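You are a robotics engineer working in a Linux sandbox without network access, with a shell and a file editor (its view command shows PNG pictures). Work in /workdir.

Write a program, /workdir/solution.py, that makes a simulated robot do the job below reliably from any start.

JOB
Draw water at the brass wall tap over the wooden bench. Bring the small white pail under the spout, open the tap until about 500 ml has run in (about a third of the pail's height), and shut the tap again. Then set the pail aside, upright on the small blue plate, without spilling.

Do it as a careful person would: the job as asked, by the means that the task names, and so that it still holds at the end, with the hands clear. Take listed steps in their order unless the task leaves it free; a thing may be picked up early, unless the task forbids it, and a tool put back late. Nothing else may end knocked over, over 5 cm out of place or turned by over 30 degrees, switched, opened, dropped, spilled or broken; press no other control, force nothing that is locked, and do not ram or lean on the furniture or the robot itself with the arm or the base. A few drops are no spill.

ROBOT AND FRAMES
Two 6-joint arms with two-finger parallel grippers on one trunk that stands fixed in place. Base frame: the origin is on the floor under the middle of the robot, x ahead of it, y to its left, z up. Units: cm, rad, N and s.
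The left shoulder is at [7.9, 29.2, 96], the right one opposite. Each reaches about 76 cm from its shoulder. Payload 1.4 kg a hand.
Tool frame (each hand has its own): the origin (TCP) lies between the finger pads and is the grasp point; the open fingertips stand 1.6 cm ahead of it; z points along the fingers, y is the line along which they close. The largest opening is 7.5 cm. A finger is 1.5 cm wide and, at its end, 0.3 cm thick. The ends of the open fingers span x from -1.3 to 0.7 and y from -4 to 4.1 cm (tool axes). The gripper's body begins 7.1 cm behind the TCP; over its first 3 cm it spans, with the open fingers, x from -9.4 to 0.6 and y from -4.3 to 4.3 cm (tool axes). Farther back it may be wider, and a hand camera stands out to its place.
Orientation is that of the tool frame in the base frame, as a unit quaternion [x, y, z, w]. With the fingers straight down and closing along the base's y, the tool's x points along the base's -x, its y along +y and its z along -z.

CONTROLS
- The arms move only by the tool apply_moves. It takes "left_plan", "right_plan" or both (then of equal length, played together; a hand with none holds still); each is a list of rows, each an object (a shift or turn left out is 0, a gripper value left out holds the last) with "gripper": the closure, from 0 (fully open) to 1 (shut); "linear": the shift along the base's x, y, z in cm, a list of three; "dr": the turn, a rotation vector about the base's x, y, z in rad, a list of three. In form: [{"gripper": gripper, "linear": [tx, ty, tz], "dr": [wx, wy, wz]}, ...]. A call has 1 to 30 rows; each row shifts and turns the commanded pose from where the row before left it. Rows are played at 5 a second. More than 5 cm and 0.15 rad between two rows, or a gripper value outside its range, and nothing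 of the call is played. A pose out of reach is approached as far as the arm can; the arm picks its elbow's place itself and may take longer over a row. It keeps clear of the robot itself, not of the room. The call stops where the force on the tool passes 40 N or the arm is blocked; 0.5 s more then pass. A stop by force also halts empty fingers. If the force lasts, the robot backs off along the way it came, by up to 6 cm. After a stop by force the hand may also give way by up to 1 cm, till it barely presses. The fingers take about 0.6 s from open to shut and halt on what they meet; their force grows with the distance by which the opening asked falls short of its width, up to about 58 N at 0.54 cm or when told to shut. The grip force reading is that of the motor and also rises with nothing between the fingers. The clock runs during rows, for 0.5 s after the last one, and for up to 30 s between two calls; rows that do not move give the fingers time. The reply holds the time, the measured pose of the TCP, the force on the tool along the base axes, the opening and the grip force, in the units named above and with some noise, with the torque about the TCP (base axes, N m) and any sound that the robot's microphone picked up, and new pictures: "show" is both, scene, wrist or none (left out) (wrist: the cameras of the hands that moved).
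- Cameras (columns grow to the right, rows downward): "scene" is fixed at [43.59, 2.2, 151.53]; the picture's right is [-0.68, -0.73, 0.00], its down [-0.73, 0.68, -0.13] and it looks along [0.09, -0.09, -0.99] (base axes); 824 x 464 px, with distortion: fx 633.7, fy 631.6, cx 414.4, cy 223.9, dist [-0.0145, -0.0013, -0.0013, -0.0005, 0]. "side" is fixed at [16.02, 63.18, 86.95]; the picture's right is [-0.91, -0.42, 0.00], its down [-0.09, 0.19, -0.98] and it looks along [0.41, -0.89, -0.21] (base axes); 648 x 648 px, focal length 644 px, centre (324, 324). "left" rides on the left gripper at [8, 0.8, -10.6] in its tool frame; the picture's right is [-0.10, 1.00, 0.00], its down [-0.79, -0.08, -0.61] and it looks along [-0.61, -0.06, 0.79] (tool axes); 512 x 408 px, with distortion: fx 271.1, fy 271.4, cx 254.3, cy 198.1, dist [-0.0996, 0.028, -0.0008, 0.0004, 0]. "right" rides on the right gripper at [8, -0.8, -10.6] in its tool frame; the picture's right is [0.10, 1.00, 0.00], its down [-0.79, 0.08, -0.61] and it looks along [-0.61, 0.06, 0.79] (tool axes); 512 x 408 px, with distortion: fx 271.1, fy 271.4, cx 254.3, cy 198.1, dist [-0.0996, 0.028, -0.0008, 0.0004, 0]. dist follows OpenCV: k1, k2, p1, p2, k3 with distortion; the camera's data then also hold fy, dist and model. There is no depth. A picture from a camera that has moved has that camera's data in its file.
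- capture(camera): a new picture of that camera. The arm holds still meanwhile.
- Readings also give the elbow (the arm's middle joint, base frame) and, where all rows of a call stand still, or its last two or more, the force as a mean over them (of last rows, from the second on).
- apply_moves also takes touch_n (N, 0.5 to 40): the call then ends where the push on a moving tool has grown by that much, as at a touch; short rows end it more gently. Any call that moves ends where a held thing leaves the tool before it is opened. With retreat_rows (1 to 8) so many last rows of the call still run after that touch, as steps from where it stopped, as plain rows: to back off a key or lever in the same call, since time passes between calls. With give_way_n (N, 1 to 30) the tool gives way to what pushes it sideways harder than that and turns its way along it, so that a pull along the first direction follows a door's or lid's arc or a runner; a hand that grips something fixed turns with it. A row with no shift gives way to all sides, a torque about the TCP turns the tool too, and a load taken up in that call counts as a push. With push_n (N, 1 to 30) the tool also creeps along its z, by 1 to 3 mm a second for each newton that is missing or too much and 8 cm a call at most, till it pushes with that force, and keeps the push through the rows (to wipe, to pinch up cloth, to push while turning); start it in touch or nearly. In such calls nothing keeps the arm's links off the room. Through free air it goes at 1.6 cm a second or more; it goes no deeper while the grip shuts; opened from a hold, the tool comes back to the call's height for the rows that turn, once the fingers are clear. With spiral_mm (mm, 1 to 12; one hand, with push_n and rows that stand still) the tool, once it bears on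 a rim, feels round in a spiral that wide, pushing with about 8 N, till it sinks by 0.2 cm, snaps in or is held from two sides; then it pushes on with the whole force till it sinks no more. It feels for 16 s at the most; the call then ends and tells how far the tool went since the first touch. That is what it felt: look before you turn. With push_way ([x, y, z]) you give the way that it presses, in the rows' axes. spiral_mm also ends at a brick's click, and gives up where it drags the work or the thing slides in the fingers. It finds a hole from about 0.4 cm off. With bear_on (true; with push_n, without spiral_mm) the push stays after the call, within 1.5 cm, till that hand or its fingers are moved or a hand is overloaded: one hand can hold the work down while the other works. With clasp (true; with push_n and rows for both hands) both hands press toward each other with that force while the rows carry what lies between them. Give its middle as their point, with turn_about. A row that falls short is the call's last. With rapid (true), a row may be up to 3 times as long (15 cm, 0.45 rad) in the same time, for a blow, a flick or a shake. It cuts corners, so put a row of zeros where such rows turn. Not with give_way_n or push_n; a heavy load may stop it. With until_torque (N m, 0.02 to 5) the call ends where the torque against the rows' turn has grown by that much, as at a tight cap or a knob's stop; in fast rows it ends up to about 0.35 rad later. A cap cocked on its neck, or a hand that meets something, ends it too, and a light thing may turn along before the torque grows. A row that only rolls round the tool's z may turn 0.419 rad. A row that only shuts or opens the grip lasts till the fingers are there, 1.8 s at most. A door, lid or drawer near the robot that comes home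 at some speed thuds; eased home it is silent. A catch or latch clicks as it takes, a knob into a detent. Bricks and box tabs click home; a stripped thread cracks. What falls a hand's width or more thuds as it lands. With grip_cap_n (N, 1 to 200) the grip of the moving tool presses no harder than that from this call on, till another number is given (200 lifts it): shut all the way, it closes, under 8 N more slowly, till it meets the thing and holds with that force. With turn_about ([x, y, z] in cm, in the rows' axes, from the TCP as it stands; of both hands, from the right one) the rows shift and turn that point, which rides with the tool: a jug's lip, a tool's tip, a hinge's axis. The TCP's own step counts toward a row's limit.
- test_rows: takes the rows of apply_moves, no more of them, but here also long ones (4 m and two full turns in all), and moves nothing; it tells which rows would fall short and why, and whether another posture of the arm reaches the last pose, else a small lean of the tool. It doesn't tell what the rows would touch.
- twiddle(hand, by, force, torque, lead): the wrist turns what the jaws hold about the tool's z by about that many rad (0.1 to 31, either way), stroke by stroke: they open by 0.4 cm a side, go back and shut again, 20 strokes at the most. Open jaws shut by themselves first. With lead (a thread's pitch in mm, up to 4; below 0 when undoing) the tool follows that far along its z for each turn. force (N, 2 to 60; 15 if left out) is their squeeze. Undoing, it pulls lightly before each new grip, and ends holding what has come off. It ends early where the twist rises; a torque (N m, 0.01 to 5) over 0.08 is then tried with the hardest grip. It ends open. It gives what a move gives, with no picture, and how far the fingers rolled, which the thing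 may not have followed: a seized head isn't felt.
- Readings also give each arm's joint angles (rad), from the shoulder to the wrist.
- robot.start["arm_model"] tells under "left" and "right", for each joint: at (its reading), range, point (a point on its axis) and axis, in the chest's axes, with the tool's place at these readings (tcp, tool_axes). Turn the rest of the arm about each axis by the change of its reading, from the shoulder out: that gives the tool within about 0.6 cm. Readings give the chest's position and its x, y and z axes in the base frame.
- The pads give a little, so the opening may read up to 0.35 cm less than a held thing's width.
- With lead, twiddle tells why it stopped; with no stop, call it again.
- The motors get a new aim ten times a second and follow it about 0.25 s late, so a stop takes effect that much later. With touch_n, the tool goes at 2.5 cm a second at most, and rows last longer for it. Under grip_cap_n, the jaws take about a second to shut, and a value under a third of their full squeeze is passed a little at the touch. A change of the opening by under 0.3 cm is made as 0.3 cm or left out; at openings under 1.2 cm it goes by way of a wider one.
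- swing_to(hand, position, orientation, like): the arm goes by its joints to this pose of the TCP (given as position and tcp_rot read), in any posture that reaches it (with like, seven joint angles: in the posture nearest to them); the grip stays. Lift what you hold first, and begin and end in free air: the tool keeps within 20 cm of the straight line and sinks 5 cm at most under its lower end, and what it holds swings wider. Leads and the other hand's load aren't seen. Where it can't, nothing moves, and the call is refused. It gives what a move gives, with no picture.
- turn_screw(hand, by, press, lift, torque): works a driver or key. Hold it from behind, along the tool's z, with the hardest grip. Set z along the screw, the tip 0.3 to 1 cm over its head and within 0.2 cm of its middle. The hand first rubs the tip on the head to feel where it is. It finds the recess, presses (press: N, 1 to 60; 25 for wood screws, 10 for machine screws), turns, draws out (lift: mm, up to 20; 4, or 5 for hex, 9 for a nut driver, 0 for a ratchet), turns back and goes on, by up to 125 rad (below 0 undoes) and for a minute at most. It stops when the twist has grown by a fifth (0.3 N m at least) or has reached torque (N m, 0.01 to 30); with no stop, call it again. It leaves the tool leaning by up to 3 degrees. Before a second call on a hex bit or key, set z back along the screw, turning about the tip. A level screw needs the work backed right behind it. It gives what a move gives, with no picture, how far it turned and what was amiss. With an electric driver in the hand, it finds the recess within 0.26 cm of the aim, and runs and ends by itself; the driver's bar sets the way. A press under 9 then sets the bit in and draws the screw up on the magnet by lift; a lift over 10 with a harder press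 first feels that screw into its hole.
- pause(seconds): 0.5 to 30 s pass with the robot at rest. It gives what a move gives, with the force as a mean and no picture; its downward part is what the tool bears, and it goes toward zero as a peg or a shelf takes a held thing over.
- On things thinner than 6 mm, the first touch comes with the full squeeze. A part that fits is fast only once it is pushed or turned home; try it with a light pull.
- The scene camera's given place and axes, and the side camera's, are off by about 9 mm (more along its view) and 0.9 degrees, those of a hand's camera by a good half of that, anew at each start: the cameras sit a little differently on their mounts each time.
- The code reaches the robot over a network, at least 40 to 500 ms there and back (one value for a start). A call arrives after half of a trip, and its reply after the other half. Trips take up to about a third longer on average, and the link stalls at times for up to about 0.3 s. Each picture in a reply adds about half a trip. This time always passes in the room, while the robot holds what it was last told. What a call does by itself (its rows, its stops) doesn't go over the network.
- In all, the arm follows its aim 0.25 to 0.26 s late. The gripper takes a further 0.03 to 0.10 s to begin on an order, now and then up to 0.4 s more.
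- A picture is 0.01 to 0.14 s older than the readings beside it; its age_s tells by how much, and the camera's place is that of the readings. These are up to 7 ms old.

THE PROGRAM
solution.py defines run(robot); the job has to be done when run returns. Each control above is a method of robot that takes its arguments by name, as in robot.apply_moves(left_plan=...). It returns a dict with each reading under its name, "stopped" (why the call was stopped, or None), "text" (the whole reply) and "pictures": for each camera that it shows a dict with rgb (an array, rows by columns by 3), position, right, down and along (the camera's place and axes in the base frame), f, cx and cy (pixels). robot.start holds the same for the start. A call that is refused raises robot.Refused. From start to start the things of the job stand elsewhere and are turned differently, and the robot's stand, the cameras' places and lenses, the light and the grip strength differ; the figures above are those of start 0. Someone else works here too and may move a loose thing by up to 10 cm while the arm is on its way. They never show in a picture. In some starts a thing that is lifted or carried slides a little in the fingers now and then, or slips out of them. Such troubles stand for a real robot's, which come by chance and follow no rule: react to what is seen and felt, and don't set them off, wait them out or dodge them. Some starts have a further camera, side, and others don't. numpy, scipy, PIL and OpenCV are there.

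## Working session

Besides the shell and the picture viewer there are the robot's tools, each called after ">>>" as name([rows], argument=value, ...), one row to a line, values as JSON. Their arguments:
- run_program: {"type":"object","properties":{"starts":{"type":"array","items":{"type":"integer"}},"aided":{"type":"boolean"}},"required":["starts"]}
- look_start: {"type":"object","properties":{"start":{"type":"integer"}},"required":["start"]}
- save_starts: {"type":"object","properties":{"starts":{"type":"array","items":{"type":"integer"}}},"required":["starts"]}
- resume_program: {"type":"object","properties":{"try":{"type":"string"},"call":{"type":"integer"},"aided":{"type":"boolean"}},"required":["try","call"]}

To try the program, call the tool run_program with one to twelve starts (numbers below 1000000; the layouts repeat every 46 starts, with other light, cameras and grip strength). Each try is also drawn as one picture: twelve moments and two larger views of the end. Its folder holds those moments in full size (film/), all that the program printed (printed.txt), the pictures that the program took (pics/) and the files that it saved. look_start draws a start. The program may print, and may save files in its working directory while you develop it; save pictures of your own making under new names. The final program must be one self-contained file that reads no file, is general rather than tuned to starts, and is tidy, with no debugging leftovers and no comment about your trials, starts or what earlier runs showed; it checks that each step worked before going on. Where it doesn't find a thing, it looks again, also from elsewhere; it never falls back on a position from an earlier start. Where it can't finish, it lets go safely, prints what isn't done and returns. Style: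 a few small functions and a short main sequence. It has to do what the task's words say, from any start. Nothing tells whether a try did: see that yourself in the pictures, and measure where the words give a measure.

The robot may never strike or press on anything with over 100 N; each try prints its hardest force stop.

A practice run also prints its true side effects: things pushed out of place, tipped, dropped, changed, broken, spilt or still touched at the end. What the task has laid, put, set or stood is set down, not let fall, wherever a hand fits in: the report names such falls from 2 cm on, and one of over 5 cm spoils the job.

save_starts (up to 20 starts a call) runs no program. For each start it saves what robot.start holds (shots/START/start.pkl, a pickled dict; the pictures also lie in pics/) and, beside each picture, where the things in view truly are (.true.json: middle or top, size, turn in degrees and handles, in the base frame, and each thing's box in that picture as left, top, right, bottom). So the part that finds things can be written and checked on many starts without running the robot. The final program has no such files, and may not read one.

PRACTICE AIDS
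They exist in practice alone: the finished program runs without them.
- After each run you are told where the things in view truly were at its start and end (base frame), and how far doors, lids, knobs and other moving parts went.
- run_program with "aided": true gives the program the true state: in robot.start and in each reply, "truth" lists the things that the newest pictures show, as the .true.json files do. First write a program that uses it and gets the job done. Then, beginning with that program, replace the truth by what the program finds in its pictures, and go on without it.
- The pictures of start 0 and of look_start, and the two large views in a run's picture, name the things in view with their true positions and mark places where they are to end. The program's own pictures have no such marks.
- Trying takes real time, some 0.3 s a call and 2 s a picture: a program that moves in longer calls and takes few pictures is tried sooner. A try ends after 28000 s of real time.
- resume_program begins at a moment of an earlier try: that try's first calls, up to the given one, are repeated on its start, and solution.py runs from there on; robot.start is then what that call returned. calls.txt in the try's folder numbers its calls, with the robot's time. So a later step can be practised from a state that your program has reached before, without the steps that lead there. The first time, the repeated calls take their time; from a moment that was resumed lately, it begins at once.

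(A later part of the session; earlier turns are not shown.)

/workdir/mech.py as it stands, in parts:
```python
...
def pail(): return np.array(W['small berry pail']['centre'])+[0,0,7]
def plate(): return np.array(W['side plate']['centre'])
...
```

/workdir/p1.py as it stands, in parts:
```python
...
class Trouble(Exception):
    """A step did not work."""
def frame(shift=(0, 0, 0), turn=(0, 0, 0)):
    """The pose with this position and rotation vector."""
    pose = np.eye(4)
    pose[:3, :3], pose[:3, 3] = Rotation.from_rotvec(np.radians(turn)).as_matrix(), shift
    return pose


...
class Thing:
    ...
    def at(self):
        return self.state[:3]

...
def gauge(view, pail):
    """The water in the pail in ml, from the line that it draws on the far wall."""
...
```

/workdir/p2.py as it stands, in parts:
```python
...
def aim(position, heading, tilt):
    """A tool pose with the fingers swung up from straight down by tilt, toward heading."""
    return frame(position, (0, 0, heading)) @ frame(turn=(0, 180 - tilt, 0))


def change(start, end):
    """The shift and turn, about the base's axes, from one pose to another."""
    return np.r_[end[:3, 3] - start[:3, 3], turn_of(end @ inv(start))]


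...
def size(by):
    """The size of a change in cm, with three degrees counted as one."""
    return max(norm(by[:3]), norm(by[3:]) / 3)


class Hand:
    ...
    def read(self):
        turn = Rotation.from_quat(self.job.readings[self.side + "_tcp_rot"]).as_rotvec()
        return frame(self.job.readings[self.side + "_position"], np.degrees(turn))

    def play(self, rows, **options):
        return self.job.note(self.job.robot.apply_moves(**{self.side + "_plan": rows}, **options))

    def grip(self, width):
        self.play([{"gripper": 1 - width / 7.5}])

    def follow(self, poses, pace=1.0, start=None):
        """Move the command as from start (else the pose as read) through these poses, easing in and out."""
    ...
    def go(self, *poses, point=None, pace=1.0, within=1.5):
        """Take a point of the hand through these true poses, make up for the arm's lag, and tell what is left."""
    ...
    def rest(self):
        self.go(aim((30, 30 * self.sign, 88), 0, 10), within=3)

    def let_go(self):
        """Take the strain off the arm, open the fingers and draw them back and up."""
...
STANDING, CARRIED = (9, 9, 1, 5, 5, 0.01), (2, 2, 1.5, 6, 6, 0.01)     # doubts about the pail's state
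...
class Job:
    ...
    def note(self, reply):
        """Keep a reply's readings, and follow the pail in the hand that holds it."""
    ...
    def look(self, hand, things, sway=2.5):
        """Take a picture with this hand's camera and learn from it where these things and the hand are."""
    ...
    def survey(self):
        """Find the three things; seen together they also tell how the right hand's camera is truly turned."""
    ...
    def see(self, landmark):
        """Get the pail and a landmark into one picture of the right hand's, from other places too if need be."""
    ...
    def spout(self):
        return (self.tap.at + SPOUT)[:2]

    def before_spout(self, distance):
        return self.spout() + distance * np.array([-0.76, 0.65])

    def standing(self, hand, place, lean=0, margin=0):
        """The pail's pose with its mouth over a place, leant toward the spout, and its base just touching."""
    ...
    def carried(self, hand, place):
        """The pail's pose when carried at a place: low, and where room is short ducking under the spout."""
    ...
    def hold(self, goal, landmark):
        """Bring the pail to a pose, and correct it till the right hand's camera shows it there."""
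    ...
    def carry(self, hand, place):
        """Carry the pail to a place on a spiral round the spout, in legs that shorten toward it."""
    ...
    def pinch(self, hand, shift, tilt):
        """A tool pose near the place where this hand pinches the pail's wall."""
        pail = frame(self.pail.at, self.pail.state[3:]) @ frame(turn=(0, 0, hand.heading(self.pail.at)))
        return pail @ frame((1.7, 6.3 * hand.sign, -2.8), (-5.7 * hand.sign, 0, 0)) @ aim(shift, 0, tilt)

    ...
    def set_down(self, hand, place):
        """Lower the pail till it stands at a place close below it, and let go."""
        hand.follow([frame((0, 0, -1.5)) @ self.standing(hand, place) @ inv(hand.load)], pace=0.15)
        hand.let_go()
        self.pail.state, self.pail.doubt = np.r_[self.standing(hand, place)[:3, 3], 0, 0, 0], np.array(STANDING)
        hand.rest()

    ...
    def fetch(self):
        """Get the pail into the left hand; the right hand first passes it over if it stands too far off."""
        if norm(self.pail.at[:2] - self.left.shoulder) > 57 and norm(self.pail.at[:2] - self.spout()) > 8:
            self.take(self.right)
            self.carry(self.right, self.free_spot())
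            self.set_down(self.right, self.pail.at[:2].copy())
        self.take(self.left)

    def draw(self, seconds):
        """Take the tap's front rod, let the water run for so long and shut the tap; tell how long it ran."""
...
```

```bash
cd /workdir && cat p2.py && cat dbg.py && cat sh.sh
```

```text
def find_fingertips(view, width):
    """How far the fingertips appear from where they belong, for a view placed in the tool frame; None if unclear."""
    expected = np.array([[0.7, side * (width / 2 + 0.15), 1.6] for side in (-1, 1)])
    rays = []
    for u, v in view.pixels(expected).round().astype(int) - 28:
        dark = view.light[v:v + 60, u:u + 56] < -0.6
        labels = cv2.connectedComponents(dark.astype(np.uint8))[1]
        rows, columns = np.nonzero(dark & np.isin(labels, labels[-1]))
        if len(rows) < 30 or rows.min() == 0 or np.sum(rows < rows.min() + 10) > 110:
            return None
        tip = np.array([u + columns[rows <= rows.min() + 1].mean(), v + rows.min()])
        rays.append(view.camera[:3, :3] @ np.r_[(tip - view.centre) / view.focal, 1])
    depths, miss = np.linalg.lstsq(np.c_[-rays[0], rays[1]], expected[1] - expected[0], rcond=None)[:2]
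    shift = view.camera[:3, 3] + depths @ rays / 2 - expected.mean(0)
    return shift if norm(shift) < 2 and miss < 0.3 ** 2 else None


# ---------------------------------------------------------------- moving

def aim(position, heading, tilt):
    """A tool pose with the fingers swung up from straight down by tilt, toward heading."""
    return frame(position, (0, 0, heading)) @ frame(turn=(0, 180 - tilt, 0))


def change(start, end):
    """The shift and turn, about the base's axes, from one pose to another."""
    return np.r_[end[:3, 3] - start[:3, 3], turn_of(end @ inv(start))]


def changed(pose, by):
    return frame(pose[:3, 3] + by[:3], by[3:]) @ frame(turn=turn_of(pose))


def size(by):
    """The size of a change in cm, with three degrees counted as one."""
    return max(norm(by[:3]), norm(by[3:]) / 3)


class Hand:
    """One arm. fix is the true tool pose, and load the held pail's pose, each within the tool pose as read."""

    def __init__(self, job, side):
        self.job, self.side, self.sign = job, side, 1 if side == "left" else -1
        self.shoulder = np.array([7.9, 29.2 * self.sign])
        self.fix, self.load, self.tips, self.command = np.eye(4), None, [], self.read()

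    @property
    def width(self):
        return self.job.readings[self.side + "_grip_width"]

    def read(self):
        turn = Rotation.from_quat(self.job.readings[self.side + "_tcp_rot"]).as_rotvec()
        return frame(self.job.readings[self.side + "_position"], np.degrees(turn))

    def play(self, rows, **options):
        return self.job.note(self.job.robot.apply_moves(**{self.side + "_plan": rows}, **options))

    def grip(self, width):
        self.play([{"gripper": 1 - width / 7.5}])

    def follow(self, poses, pace=1.0, start=None):
        """Move the command as from start (else the pose as read) through these poses, easing in and out."""
        start = self.read() if start is None else start
        way = np.array([change(start, pose) for pose in [start, *poses]])
        legs = np.diff(way, axis=0)
        effort = np.r_[0, np.cumsum(np.maximum(norm(legs[:, :3], axis=1) / 2.8, norm(legs[:, 3:], axis=1) / 5))]
        count = int(min(effort[-1] / pace + 2.5, 30))
        eased = min(effort[-1], 30) * (1 - np.cos(np.linspace(0, np.pi, count + 1))) / 2
        way = np.transpose([np.interp(eased, effort, column) for column in way.T])
        turns = Rotation.from_rotvec(np.radians(way[:, 3:]))
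        rows = zip(np.diff(way[:, :3], axis=0).tolist(), (turns[1:] * turns[:-1].inv()).as_rotvec().tolist())
        stopped = self.play([{"linear": shift, "dr": turn} for shift, turn in rows])["stopped"]
        self.command = self.read() if stopped else changed(self.command, way[-1])
        return stopped

    def go(self, *poses, point=None, pace=1.0, within=1.5):
        """Take a point of the hand through these true poses, make up for the arm's lag, and tell what is left."""
        poses = [pose @ inv(self.fix if point is None else point) for pose in poses]
        for _ in range(3):
            stopped = self.follow(poses, pace)
            if stopped:
                raise Trouble(f"the {self.side} arm stopped: {stopped}")
            poses, miss = poses[-1:], size(change(self.read(), poses[-1]))
            if miss < within:
                break
        return miss

    def bring(self, pose, stride):
        """Take the held pail to a pose in strides short enough for the soft arm; back off if it is held up."""
        start = self.read() @ self.load
        way = change(start, pose)
        for share in np.linspace(0, 1, 2 + int(size(way) / stride))[1:]:
            command = self.command
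            if self.go(changed(start, share * way), point=self.load, pace=0.35, within=0.6) > 1.2:
                self.follow([command], 0.35, self.command)
                return False
        return True

    def heading(self, place):
        """The way to face a place from which the arm is neither stretched nor cramped."""
        way = place[:2] - self.shoulder
        return bearing(way) + self.sign * np.clip(1.5 * (norm(way) - 46), -30, 22)

    def watch(self, place, distance, aside=0):
        """Put the camera so far back from and above a place that it shows clear of the fingers."""
        way = place[:2] - self.shoulder
        back = norm(way) - np.clip(norm(way) - distance, 16, 42)
        above = max(distance, back)
        pose = frame(place, (0, 0, bearing(way) + aside)) @ aim((-back, 0, above), 0, 66 - bearing((back, above)))
        pose = pose @ frame((-8, 0, 10.6))
        if size(change(self.read() @ self.fix, pose)) > 3:
            self.go(pose, within=2.5)

    def rest(self):
        self.go(aim((30, 30 * self.sign, 88), 0, 10), within=3)

    def let_go(self):
        """Take the strain off the arm, open the fingers and draw them back and up."""
        if self.load is not None:
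            self.follow([self.read()], 0.2, self.command)
        self.load = None
        self.grip(4)
        self.go(frame((0, 0, 4)) @ self.read() @ self.fix @ frame((0, 0, -6)), pace=0.5)
        self.grip(7.5)


# ---------------------------------------------------------------- the job

STANDING, CARRIED = (9, 9, 1, 5, 5, 0.01), (2, 2, 1.5, 6, 6, 0.01)     # doubts about the pail's state
WANTED, OPENING = 500, 32                                              # water in ml; turn of the tap


class Job:
    def __init__(self, robot):
        self.robot, self.readings = robot, robot.start
        self.left, self.right = Hand(self, "left"), Hand(self, "right")
        ring = lambda radius: [cylinder((0, 0, 0), (0, 0, 0), radius, True)]
        self.tap = Thing("tap", tap_parts(), EDGE, (64, 0, TAP_Z, 0, 0, 0), (15, 20, 0.01, 0.01, 0.01, 1))
        self.plate = Thing("plate", ring(PLATE_RADIUS), EDGE, (48, 0, PLATE_Z, 0, 0, 0), (22, 42, 0.01, 0.01, 0.01, 0.01))
        self.pail = Thing("pail", ring(RIM_RADIUS), RIDGE, (48, -5, BENCH_Z + PAIL_HEIGHT, 0, 0, 0), (22, 42, 0.4, 1, 1, 0.01))
        self.things, self.surveyed = [self.tap, self.plate, self.pail], np.eye(4)
        self.volume, self.flow, self.stoop = 0.0, 25.0, 0.0

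    def note(self, reply):
        """Keep a reply's readings, and follow the pail in the hand that holds it."""
        self.readings = reply
        for hand in (self.left, self.right):
            if hand.load is not None:
                pose = hand.read() @ hand.load
                self.pail.state, self.pail.doubt = np.r_[pose[:3, 3], turn_of(pose)], np.array(CARRIED)
        return reply

    def other(self, hand):
        return self.left if hand is self.right else self.right

    def look(self, hand, things, sway=2.5):
        """Take a picture with this hand's camera and learn from it where these things and the hand are."""
        picture = hand.play([{"linear": [0, 0, 0]}], show="wrist")["pictures"][hand.side]
        axes = Rotation.from_matrix(np.transpose([picture["right"], picture["down"], picture["along"]]))
        mount = inv(hand.read()) @ frame(picture["position"], np.degrees(axes.as_rotvec()))
        view = View(picture, mount)
        shift = find_fingertips(view, hand.width) if 3 < hand.width < 7 else None
        view.shift = shift
        hand.tips += [] if shift is None else [shift]
        mount = frame(-np.median(hand.tips or [np.zeros(3)], axis=0)) @ mount
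        view.camera = hand.read() @ hand.fix @ mount
        view.seen = recognise(view, things, [1.0] * 3 + [sway] * 3)
        hand.fix = inv(hand.read()) @ view.camera @ inv(mount)
        for thing in view.seen:
            thing.doubt[:2] = np.minimum(thing.doubt[:2], 0.01 if thing is self.tap else 9)
        return view

    def survey(self):
        """Find the three things; seen together they also tell how the right hand's camera is truly turned."""
        self.left.rest()
        seen, most = set(), 0
        for place in ((50, -10, 55), (55, 5, 60), (42, -25, 52), (42, 10, 50)):
            self.right.watch(np.array(place), 38)
            view = self.look(self.right, self.things)
            seen.update(view.seen)
            if len(view.seen) > most:
                most, self.surveyed = len(view.seen), self.right.fix
            if len(seen) == 3:
                return
        raise Trouble("tap, plate and pail were not all found")

    def see(self, landmark):
        """Get the pail and a landmark into one picture of the right hand's, from other places too if need be."""
        for distance, aside in ((27, 0), (30, 20), (30, -20), (40, 0)):
            self.right.fix = self.surveyed
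            self.right.watch(0.6 * self.pail.at + 0.4 * landmark.at, distance, aside)
            view = self.look(self.right, self.things, 0.2)
            if self.pail in view.seen and landmark in view.seen:
                if self.left.load is not None:
                    self.left.load = inv(self.left.read()) @ frame(self.pail.at, self.pail.state[3:])
                return view
        raise Trouble(f"the pail was not seen with the {landmark.name}")

    def spout(self):
        return (self.tap.at + SPOUT)[:2]

    def before_spout(self, distance):
        return self.spout() + distance * np.array([-0.76, 0.65])

    def standing(self, hand, place, lean=0, margin=0):
        """The pail's pose with its mouth over a place, leant toward the spout, and its base just touching."""
        way = self.spout() - place
        pose = (frame((*place, 0), lean * np.cross((0, 0, 1), (*way, 0)) / norm(way))
                @ frame(turn=(0, 0, hand.heading(place) + 0.6 * min(lean, 0))))
        base = cylinder((0, 0, -PAIL_HEIGHT), (0, 0, -PAIL_HEIGHT), BASE_RADIUS, True) @ pose.T
        floor = np.interp(norm(base[:, :2] - self.plate.at[:2], axis=1),
                          np.array([6.1, 8.6, PLATE_RADIUS, 9]) + margin * np.array([-1, -1, 1, 3]),
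                          (WELL_Z, PLATE_Z, PLATE_Z, BENCH_Z))
        pose[2, 3] = np.max(floor - base[:, 2])
        return pose

    def carried(self, hand, place):
        """The pail's pose when carried at a place: low, and where room is short ducking under the spout."""
        gap = norm(place - self.spout())
        for lean in np.linspace(0, np.interp(norm(self.spout() - hand.shoulder), (59, 63), (20, 10)), 11):
            pose = self.standing(hand, place, lean, np.clip(gap / 7, 0.7, 2))
            room = TAP_Z + SPOUT[2] + RIM_RADIUS * np.sin(np.radians(lean)) - pose[2, 3]
            if room > np.interp(gap, (3.5, 5, 8.2, 13), (1, 2.5, 2.5, 1)):
                break
        tight = min(room - 1.6, 1.3) - self.stoop
        return frame((0, 0, np.interp(gap, (3.5, 4.8, 8.4, 12), (1, tight, tight, 1.8)))) @ pose

    def hold(self, goal, landmark):
        """Bring the pail to a pose, and correct it till the right hand's camera shows it there."""
        for _ in range(4):
            if not self.left.bring(goal(), 1.5 if self.volume else 3):
                self.stoop = min(self.stoop + 0.5, 1.5)
            self.see(landmark)
            if size(change(self.left.read() @ self.left.load, goal())) < 1:
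                return
        raise Trouble("the pail did not get to its place")

    def carry(self, hand, place):
        """Carry the pail to a place on a spiral round the spout, in legs that shorten toward it."""
        start, end = (complex(*(point - self.spout())) for point in (self.pail.at[:2], place))
        spiral = np.log(end / start)
        for share in np.linspace(0, 1, 2 + int(abs(spiral) / 0.27))[1:]:
            step = start * np.exp(share * spiral)
            goal = lambda: self.carried(hand, self.spout() + (step.real, step.imag))
            if hand is self.left and abs(step) < 11:
                self.hold(goal, self.tap)
            elif not hand.bring(goal(), 3):
                raise Trouble("the pail was held up on its way")

    def pinch(self, hand, shift, tilt):
        """A tool pose near the place where this hand pinches the pail's wall."""
        pail = frame(self.pail.at, self.pail.state[3:]) @ frame(turn=(0, 0, hand.heading(self.pail.at)))
        return pail @ frame((1.7, 6.3 * hand.sign, -2.8), (-5.7 * hand.sign, 0, 0)) @ aim(shift, 0, tilt)

    def take(self, hand):
        """Come down to the pail, following it with the hand's camera, pinch its wall and lift."""
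        self.other(hand).rest()
        hand.grip(6)
        for height in (13, 7, 7, 7):
            before = self.pail.at.copy()
            hand.go(self.pinch(hand, (-4, -2 * hand.sign, height), 28), within=1)
            if self.pail not in self.look(hand, self.things).seen:
                raise Trouble("the pail is not where it was")
            if height < 10 and norm(self.pail.at - before) < 1.5:
                break
        hand.go(self.pinch(hand, (-2, 0, 4.5), 52), self.pinch(hand, (0, 0, 0), 58), pace=0.6, within=0.8)
        hand.grip(0)
        if not 0.3 < hand.width < 1.6:
            raise Trouble("the fingers missed the pail's rim")
        hand.load = inv(hand.read()) @ frame(self.pail.at, self.pail.state[3:]) @ frame(turn=(0, 0, hand.heading(self.pail.at)))
        hand.command = hand.read()
        hand.bring(self.carried(hand, self.pail.at[:2]), 3)

    def set_down(self, hand, place):
        """Lower the pail till it stands at a place close below it, and let go."""
        hand.follow([frame((0, 0, -1.5)) @ self.standing(hand, place) @ inv(hand.load)], pace=0.15)
        hand.let_go()
        self.pail.state, self.pail.doubt = np.r_[self.standing(hand, place)[:3, 3], 0, 0, 0], np.array(STANDING)
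        hand.rest()

    def free_spot(self):
        """The place on the bench nearest to the pail where either hand can pinch it."""
        x, y = np.meshgrid(self.tap.at[0] + np.arange(-25, -5), np.arange(-35, 25))
        spots = np.c_[x.ravel(), y.ravel()]
        away = lambda place: norm(spots - place[:2], axis=1)
        lack = np.max([away(self.left.shoulder) - 52, away(self.right.shoulder) - 56,
                       18.5 - away(self.plate.at), 16 - away(self.spout()), 0 * x.ravel()], axis=0)
        return spots[np.argmin(30 * lack + away(self.pail.at))]

    def fetch(self):
        """Get the pail into the left hand; the right hand first passes it over if it stands too far off."""
        if norm(self.pail.at[:2] - self.left.shoulder) > 57 and norm(self.pail.at[:2] - self.spout()) > 8:
            self.take(self.right)
            self.carry(self.right, self.free_spot())
            self.set_down(self.right, self.pail.at[:2].copy())
        self.take(self.left)

    def draw(self, seconds):
        """Take the tap's front rod, let the water run for so long and shut the tap; tell how long it ran."""
        hand = self.right
        hand.grip(4.5)
        for back, above in ((11, 1), (7, 0.5)):
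            hand.go(aim(self.tap.at + (-back, 0, above), 0, 72), within=0.8)
            if not self.look(hand, [self.tap]).seen:
                raise Trouble("the tap was not seen between the fingers")
        hand.go(aim(self.tap.at + (-3.4, 0, 0.2), 0, 72), pace=0.4, within=0.3)
        hand.grip(0)
        if not 0.6 < hand.width < 1.4:
            raise Trouble("the fingers missed the tap")
        axis = (hand.read() @ inv(hand.read() @ hand.fix) @ frame(self.tap.at))[:3, 3]
        swing = lambda angle: frame(axis, (0, 0, angle)) @ frame(-axis) @ shut
        shut, began = hand.read(), self.readings["clock"]
        ran = lambda: self.readings["clock"] - began
        try:
            hand.follow([swing(angle) for angle in np.linspace(0, OPENING, 5)[1:]])
            hand.play([{"linear": [0, 0, 0]}], show="wrist")  # DEBUG
            while seconds - ran() > 0.5 and self.left.width > 0.1:
                self.note(self.robot.pause(seconds=float(np.clip(seconds - ran() - 0.3, 0.5, 2))))
            seconds = ran()
        finally:
            hand.follow([swing(angle) for angle in np.linspace(OPENING, 0, 5)[1:]] + [frame((0, 1.2, 0)) @ swing(-6)])
        hand.follow([shut])
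        hand.let_go()
        return seconds

    def fill(self):
        """Hold the pail under the spout, leant clear of the right hand, and draw in goes, measuring after each."""
        hand = self.left
        if norm(self.pail.at[:2] - self.spout()) > 10:
            self.carry(hand, self.before_spout(10))
        self.carry(hand, self.before_spout(3.5))
        while self.volume < 0.9 * WANTED:
            self.hold(lambda: frame((0, 0, 1.6)) @ self.standing(hand, self.before_spout(3.2), -14, 1), self.tap)
            seconds = self.draw(min(WANTED - self.volume, 280) / self.flow)
            view = self.see(self.tap)
            print("LEVEL", seconds, self.volume + seconds * self.flow, gauge(view, self.pail), view.water)  # DEBUG
            self.volume += seconds * self.flow
        self.hold(lambda: self.carried(hand, self.before_spout(3.5)), self.tap)

    def serve(self):
        hand = self.left
        if norm(self.plate.at[:2] - self.spout()) > 10 > norm(self.pail.at[:2] - self.spout()):
            self.carry(hand, self.before_spout(10))
        self.carry(hand, self.plate.at[:2])
        self.hold(lambda: frame((0, 0, 1.2)) @ self.standing(hand, self.plate.at[:2]), self.plate)
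        self.set_down(hand, self.plate.at[:2])
        view = self.see(self.plate)
        print("LEVEL", gauge(view, self.pail), view.water)  # DEBUG
        self.right.rest()
        hand.watch(self.pail.at, 20)
        view = self.look(hand, self.things)
        print("LEVEL", gauge(view, self.pail), view.water)  # DEBUG

    def clear(self):
        """Stand the pail where it is, and take both hands away."""
        for hand in (self.right, self.left):
            if hand.load is None and hand.width < 7:
                hand.let_go()
        for hand in (self.right, self.left):
            if hand.load is not None:
                self.set_down(hand, self.pail.at[:2].copy())


def run(robot):
    job = Job(robot)
    for _ in range(1):
        try:
            job.clear()
            job.survey()
            job.fetch()
            if job.volume < 450:
                job.fill()
            job.serve()
            return
        except Trouble as trouble:
            print("TROUBLE", trouble)


# ---- debugging appendix
import pickle, sys, traceback
np.set_printoptions(precision=2, suppress=True, linewidth=200)
TR = {}; LOG = []; N = [0, 0]
def _caller():
    return '<'.join(f.name for f in traceback.extract_stack()[::-1][2:7] if f.name not in ('_go','_follow','_look','_play','_run','<module>','run','see','go','bring','<lambda>'))
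_note0 = Job.note
def _note(self, reply):
    N[0] += 1
    ex = [l for l in reply['text'].split('\n') if not l.startswith(('left_', 'right_', 'chest', 'clock', 'stops so far')) and 'joints allow' not in l]
    if ex or reply['stopped']: print('    TEXT', N[0], reply['stopped'], str(ex)[:330])
    if reply.get('pictures'): TR.update({t['name']: t for t in reply.get('truth') or []}); self.fresh = [t['name'] for t in reply.get('truth') or []]
    if reply.get('pictures') and self.right.width < 2 and self.right.load is None and 'tap head' in self.fresh: print('    HEAD', N[0], reply['clock'], TR['tap head']['now'])
    if reply.get('pictures'): N[1] += 1
    return _note0(self, reply)
Job.note = _note
_follow0 = Hand.follow
def _follow(self, poses, *a, **k):
    st = _follow0(self, poses, *a, **k); R = self.read(); s = self.side; r = self.job.readings
    print(' %3d %s t%.1f' % (N[0], s[0], r['clock']), _caller()[:22], 'to', poses[-1][:3, 3], 'err', R[:3, 3] - poses[-1][:3, 3], turn_of(R @ inv(poses[-1])).round(1), 'F', r[s + '_ft_force'], 'w', self.width, 'el', r[s + '_joint angles'][3], 'ht %.0f/%.0f' % (bearing(R[:2, 2]), np.degrees(np.arccos(-R[2, 2]))), 'lag', change(R, self.command).round(1))
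    return st
Hand.follow = _follow
_grip0 = Hand.grip
def _grip(self, w):
    _grip0(self, w); print(' %3d %s grip' % (N[0], self.side[0]), w, '->', self.width, self.job.readings[self.side + '_finger_force'])
Hand.grip = _grip
_look0 = Job.look
def _look(self, hand, *a):
    prior = dict(fix=hand.fix.copy(), things=[(t.state.copy(), t.doubt.copy()) for t in (self.tap, self.plate, self.pail)], side=hand.side, names=[t.name for t in a[0]], sway=(a[1:] or [2.5])[0])
    v = _look0(self, hand, *a)
    prior.update(n=N[0], k=N[1], read=hand.read(), width=hand.width, who=_caller(), clock=self.readings['clock'], truth={k: TR[k] for k in self.fresh}, post=[t.state.copy() for t in (self.tap, self.plate, self.pail)], camera=v.camera, tips=np.median(hand.tips or [np.zeros(3)], axis=0))
    LOG.append(prior)
    T = hand.read() @ hand.fix
    print('LOOK %d %s t%.1f' % (N[0], hand.side, self.readings['clock']), _caller()[:30], {k: float(x) for k, x in v.shares.items()}, 'fix', T[:3, 3] - hand.read()[:3, 3], turn_of(T @ inv(hand.read())), 'tips', v.shift)
    off = np.array(TR['tap head']['centre'][:2] + [0]) - [*self.tap.at[:2], 0] if 'tap head' in TR else np.zeros(3)
    o = '        '
    if self.tap in v.seen: o += 'head %.1f (true %s) anchor %s ' % (self.tap.state[5], TR.get('tap head', {}).get('now'), off[:2])
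    if self.plate in v.seen: o += 'plate %s true %s ' % ((self.plate.at + off)[:2], TR.get('side plate', {}).get('centre'))
    if self.pail in v.seen:
        P = frame(self.pail.at, self.pail.state[3:]); t = TR.get('small berry pail', {})
        o += 'pail %s lean %.1f true %s %s' % (P[:3, 3] - 7 * P[:3, 2] + off, np.degrees(np.arccos(P[2, 2])), t.get('centre'), t.get('tilt'))
    print(o)
    return v
Job.look = _look
_run = run
def run(robot):
    TR.clear(); LOG.clear(); N[:] = [0, 0]
    TR.update({t['name']: t for t in robot.start.get('truth') or []})
    import contextlib, time; t0 = time.time(); c0 = time.process_time()
    with open('log.txt', 'w') as f, contextlib.redirect_stdout(f):
        try: _run(robot)
        except Exception: traceback.print_exc(file=sys.stdout)
    print(''.join(l for l in open('log.txt') if l.startswith(('TROUBLE', 'Trace', '  File', 'LEVEL', 'Not', 'Done')) or 'Error' in l)[-900:])
    print('real %.0f s, cpu %.0f s' % (time.time() - t0, time.process_time() - c0))
    pickle.dump(LOG, open('log.pkl', 'wb'))
#!/bin/bash
# sh.sh run from to : compact log lines for calls in a range
awk -v a=$2 -v b=$3 '{n=($1=="LOOK"||$1=="TEXT"||$1=="HEAD")?$2:$1; if(n+0>0)c=n+0; if(c>=a&&c<=b)print}' runs/$1*/log.txt | grep -v " watch<\| rest<\|stops so far" | sed -E 's/ +/ /g; s/\[ /[/g; s/ \]/]/g; s/ tips None//; s/anchor \[[^]]*\] //' | cut -c1-${4:-200}
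```

```bash
cd /workdir && cp p2.py p2_v31.py && python - <<'EOF'
s = open('p2.py').read()

# --- state
s = s.replace('''(15, 20, 0.01, 0.01, 0.01, 1))''', '''(15, 20, 0.01, 0.01, 0.01, 0.01))''')
s = s.replace('''        self.volume, self.flow, self.stoop = 0.0, 25.0, 0.0
''', '''        self.seconds, self.flow, self.running, self.stoop = 0.0, 25.0, False, 0.0

    @property
    def volume(self):
        return self.seconds * self.flow
''')
s = s.replace('''        self.left.rest()
        seen, most = set(), 0
''', '''        self.left.rest()
        self.pail.doubt[:2] = self.plate.doubt[:2] = ANYWHERE
        seen, most = set(), 0
''')
s = s.replace('''WANTED, OPENING = 500, 32 ''', '''ANYWHERE = (22, 42)
WANTED, OPENING = 500, 32 ''')
s = s.replace('''            self.see(landmark)
            if size(change(self.left.read() @ self.left.load, goal())) < 1:
                return
''', '''            view = self.see(landmark)
            if size(change(self.left.read() @ self.left.load, goal())) < 1:
                return view
''')
s = s.replace('''        for height in (13, 7, 7, 7):
            before = self.pail.at.copy()
            hand.go(self.pinch(hand, (-4, -2 * hand.sign, height), 28), within=1)
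''', '''        for height in (13, 7, 7, 7):
            before = self.pail.at.copy()
            shy = np.interp(norm(before[:2] - self.spout()), (0, 12), (3, 0))
            hand.go(self.pinch(hand, (-4 - shy, (shy - 2) * hand.sign, height), 28), within=1)
''')
a = s.index('    def draw(self, seconds):')
s = s[:a] + '''    def face_tap(self, back, above):
        """Look at the tap from before its front rod."""
        self.right.go(frame(self.tap.at, self.tap.state[3:]) @ aim((-back, 0, above), 0, 72), within=0.8)
        if not self.look(self.right, [self.tap]).seen:
            raise Trouble("the tap was not seen between the fingers")

    def work_tap(self, seconds):
        """Take the tap's front rod, let the water run for so long, press the tap shut and let go."""
        hand, angle = self.right, self.tap.state[5]
        hand.grip(4.5)
        self.face_tap(11, 1)
        self.face_tap(7, 0.5)
        hand.go(frame(self.tap.at, (0, 0, angle)) @ aim((-3.4, 0, 0.2), 0, 72), pace=0.4, within=0.3)
        hand.grip(0)
        if not 0.6 < hand.width < 1.4:
            raise Trouble("the fingers missed the tap")
        axis, held = (hand.read() @ inv(hand.read() @ hand.fix) @ frame(self.tap.at))[:3, 3], hand.read()
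        swing = lambda to: frame(axis, (0, 0, to - angle)) @ frame(-axis) @ held
        self.running, opening, began = True, OPENING if seconds else angle, self.readings["clock"]
        left_over = lambda: began + seconds - self.readings["clock"]
        hand.follow([swing(to) for to in np.linspace(angle, opening, 5)[1:]])
        hand.play([{"linear": [0, 0, 0]}], show="wrist")  # DEBUG
        while left_over() > 0.5 and self.left.width > 0.1:
            self.note(self.robot.pause(seconds=float(np.clip(left_over() - 0.3, 0.5, 2))))
        self.seconds += seconds - left_over() if seconds else 0
        hand.follow([swing(to) for to in np.linspace(opening, 0, 5)[1:]] + [frame((0, 1.2, 0)) @ swing(-6)])
        hand.follow([swing(0)])
        self.tap.state[5] = 0
        hand.let_go()

    def check_shut(self):
        """See how the tap's cross stands, and shut the tap again till it is back in its place."""
        for _ in range(3):
            self.tap.doubt[5] = 20
            self.face_tap(11, 1)
            self.tap.doubt[5] = 0.01
            print("LEVEL head %.1f" % self.tap.state[5])  # DEBUG
            if self.tap.state[5] < 5:
                self.tap.state[5], self.running = 0, False
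                return
            self.work_tap(0)
        raise Trouble("the tap did not shut")

    def measure(self, view):
        """Learn the tap's flow from the water in the pail; without a likely reading, the running time counts."""
        volume = gauge(view, self.pail)
        print("LEVEL %.1f s, timed %.0f, gauge %.0f (%.3f)" % (self.seconds, self.volume, volume, view.water[0]))  # DEBUG
        if 0.5 * self.volume < volume < 1.6 * self.volume:
            self.flow = volume / self.seconds

    def fill(self):
        """Hold the pail under the spout, leant clear of the right hand, and draw in goes, measuring after each."""
        hand = self.left
        if norm(self.pail.at[:2] - self.spout()) > 10:
            self.carry(hand, self.before_spout(10))
        self.carry(hand, self.before_spout(3.5))
        for _ in range(5):
            self.measure(self.hold(lambda: frame((0, 0, 1.6)) @ self.standing(hand, self.before_spout(3.2), -14, 1), self.tap))
            if self.volume > 0.92 * WANTED:
                break
            self.work_tap(min(WANTED - self.volume, 280) / self.flow)
            self.check_shut()
        self.hold(lambda: self.carried(hand, self.before_spout(3.5)), self.tap)

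    def serve(self):
        """Carry the pail to the plate, after it if it has been moved, and stand it in its middle."""
        hand = self.left
        for _ in range(3):
            place = self.plate.at[:2].copy()
            if norm(place - self.spout()) > 10 > norm(self.pail.at[:2] - self.spout()):
                self.carry(hand, self.before_spout(10))
            self.carry(hand, self.plate.at[:2])
            self.see(self.plate)
            if norm(self.plate.at[:2] - self.pail.at[:2]) < 3:
                break
        self.hold(lambda: frame((0, 0, 1.2)) @ self.standing(hand, self.plate.at[:2]), self.plate)
        self.set_down(hand, self.plate.at[:2])

    def inspect(self):
        """Make sure that the pail stands upright in the middle of the plate, with its water."""
        self.measure(self.see(self.plate))
        off, lean = norm(self.pail.at[:2] - self.plate.at[:2]), norm(self.pail.state[3:5])
        print("LEVEL off %.1f lean %.1f" % (off, lean))  # DEBUG
        if off > 2 or lean > 7:
            raise Trouble("the pail does not stand upright on the plate")
        if self.volume < 0.85 * WANTED:
            raise Trouble("the pail holds too little water")

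    def clear(self):
        """See that the tap is shut, stand the pail where it is, and take both hands away."""
        if self.right.load is None and self.right.width < 7:
            self.right.let_go()
        if self.running:
            self.check_shut()
        for hand in (self.right, self.left):
            if hand.load is not None and hand.width > 0.1:
                self.set_down(hand, self.pail.at[:2].copy())
            elif hand.width < 7:
                hand.let_go()
            hand.rest()


def run(robot):
    job = Job(robot)
    for _ in range(4):
        try:
            job.survey()
            job.fetch()
            if job.volume < 0.9 * WANTED:
                job.fill()
            job.serve()
            job.inspect()
            print(f"Done: about {job.volume:.0f} ml drawn, the tap shut, the pail on the plate.")
            return
        except (Trouble, robot.Refused) as trouble:
            print("TROUBLE", job.readings["clock"], trouble)
        finally:
            with suppress(Trouble, robot.Refused):
                job.clear()
    print("Not done")
'''
s = s.replace('''        if self.load is not None:
            self.follow([self.read()], 0.2, self.command)
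        self.load = None
''', '''        if self.load is not None:
            self.follow([self.read()], 0.2, self.command)
            self.job.pail.doubt = np.array(STANDING)
        self.load = None
''')
s = s.replace('''        self.pail.state, self.pail.doubt = np.r_[self.standing(hand, place)[:3, 3], 0, 0, 0], np.array(STANDING)
''', '''        self.pail.state = np.r_[self.standing(hand, place)[:3, 3], 0, 0, 0]
''')
open('p2.py', 'w').write(s)
d = open('dbg.py').read()
d = d.replace("[-900:]", "[-1100:]")
open('dbg.py', 'w').write(d)
EOF
cat p1.py p2.py dbg.py > solution.py && python -c "import solution" && ls runs | tail -3; cat plan.py | head -60
```

```text
030_start4
031_start2
031_start4
import pickle,sys,numpy as np,kin
from sol_dev import *
np.set_printoptions(precision=1,suppress=True,linewidth=200)
st=pickle.load(open('shots/0/start.pkl','rb')); M=st['arm_model']
class R: start=st
L=pickle.load(open('L.pkl','rb'))
PINCH=frame((1.7, 6.3, -2.8), (-5.7, 0, 0)) @ aim((0,0,0), 0, 58)
def elbow(T,side='left'):
    q,e=kin.ik(M[side],T[:3,3],T[:3,:3],[0.5,1.6,0,1.2,-0.6,1.57,0.1]); return q[3] if e<0.05 else -e
# gripper points
g=np.array([(x,y,z,1) for x in np.linspace(-9.4,0.6,11) for y in np.linspace(-4.3,4.3,9) for z in (-7.1,-8.5,-10.1)]+[(x*(-z+1.6)/8.7,y,z,1) for x in np.linspace(-9.4,0.6,6) for y in (-1.5,1.5) for z in np.linspace(-7,1.6,8)])
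tp=np.vstack(tap_parts())[:,:3]
from scipy.spatial import cKDTree
tt=cKDTree(tp)
for n,pail,plate,tap in L:
    if len(sys.argv)>1 and str(n) not in sys.argv[1:]: continue
    j=Job(R); j.tap.state[:2]=tap; j.plate.state[:2]=plate; j.pail.state[:2]=pail
    P=[]
    def hold(goal,lm=None): p=goal(); P.append(p); j.pail.state[:3]=p[:3,3]
    j.hold=hold; h=j.left; h.bring=lambda p,s: hold(lambda:p) or True
    if norm(pail-h.shoulder)>57: j.pail.state[:2]=j.free_spot()
    j.carry(h,j.before_spout(10)); n1=len(P); j.carry(h,j.before_spout(3.5)); hold(lambda:frame((0,0,1.6))@j.standing(h,j.before_spout(3.2),-14,1)); hold(lambda:j.carried(h,j.before_spout(3.5))); n2=len(P)
    if norm(plate-j.spout())>10: j.carry(h,j.before_spout(10))
    j.carry(h,plate)
    el=[elbow(changed(p@PINCH,np.array([0.5,0,0,2,4,-1.7]))) for p in P[n1-2:]]
    cl=[tt.query((g@(p@PINCH).T)[:,:3]-j.tap.at)[0].min() for p in P[n1-2:]]
    w=plate-j.spout()
    print(n,tap,'plate d%.1f dir%.0f'%(norm(w),bearing(w)),'legs',n1,n2-n1,len(P)-n2,'min el %.2f'%min(el),'min clr %.1f'%min(cl),'leans',[int(round(np.degrees(np.arccos(min(1,p[2,2]))))) for p in P[n1-1:]])
    if len(sys.argv)>1:
        for p,e,c in zip(P[n1-2:],el,cl): print('   d%.1f'%norm(p[:2,3]-j.spout()),p[:3,3],'el %.2f clr %.1f'%(e,c))
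```

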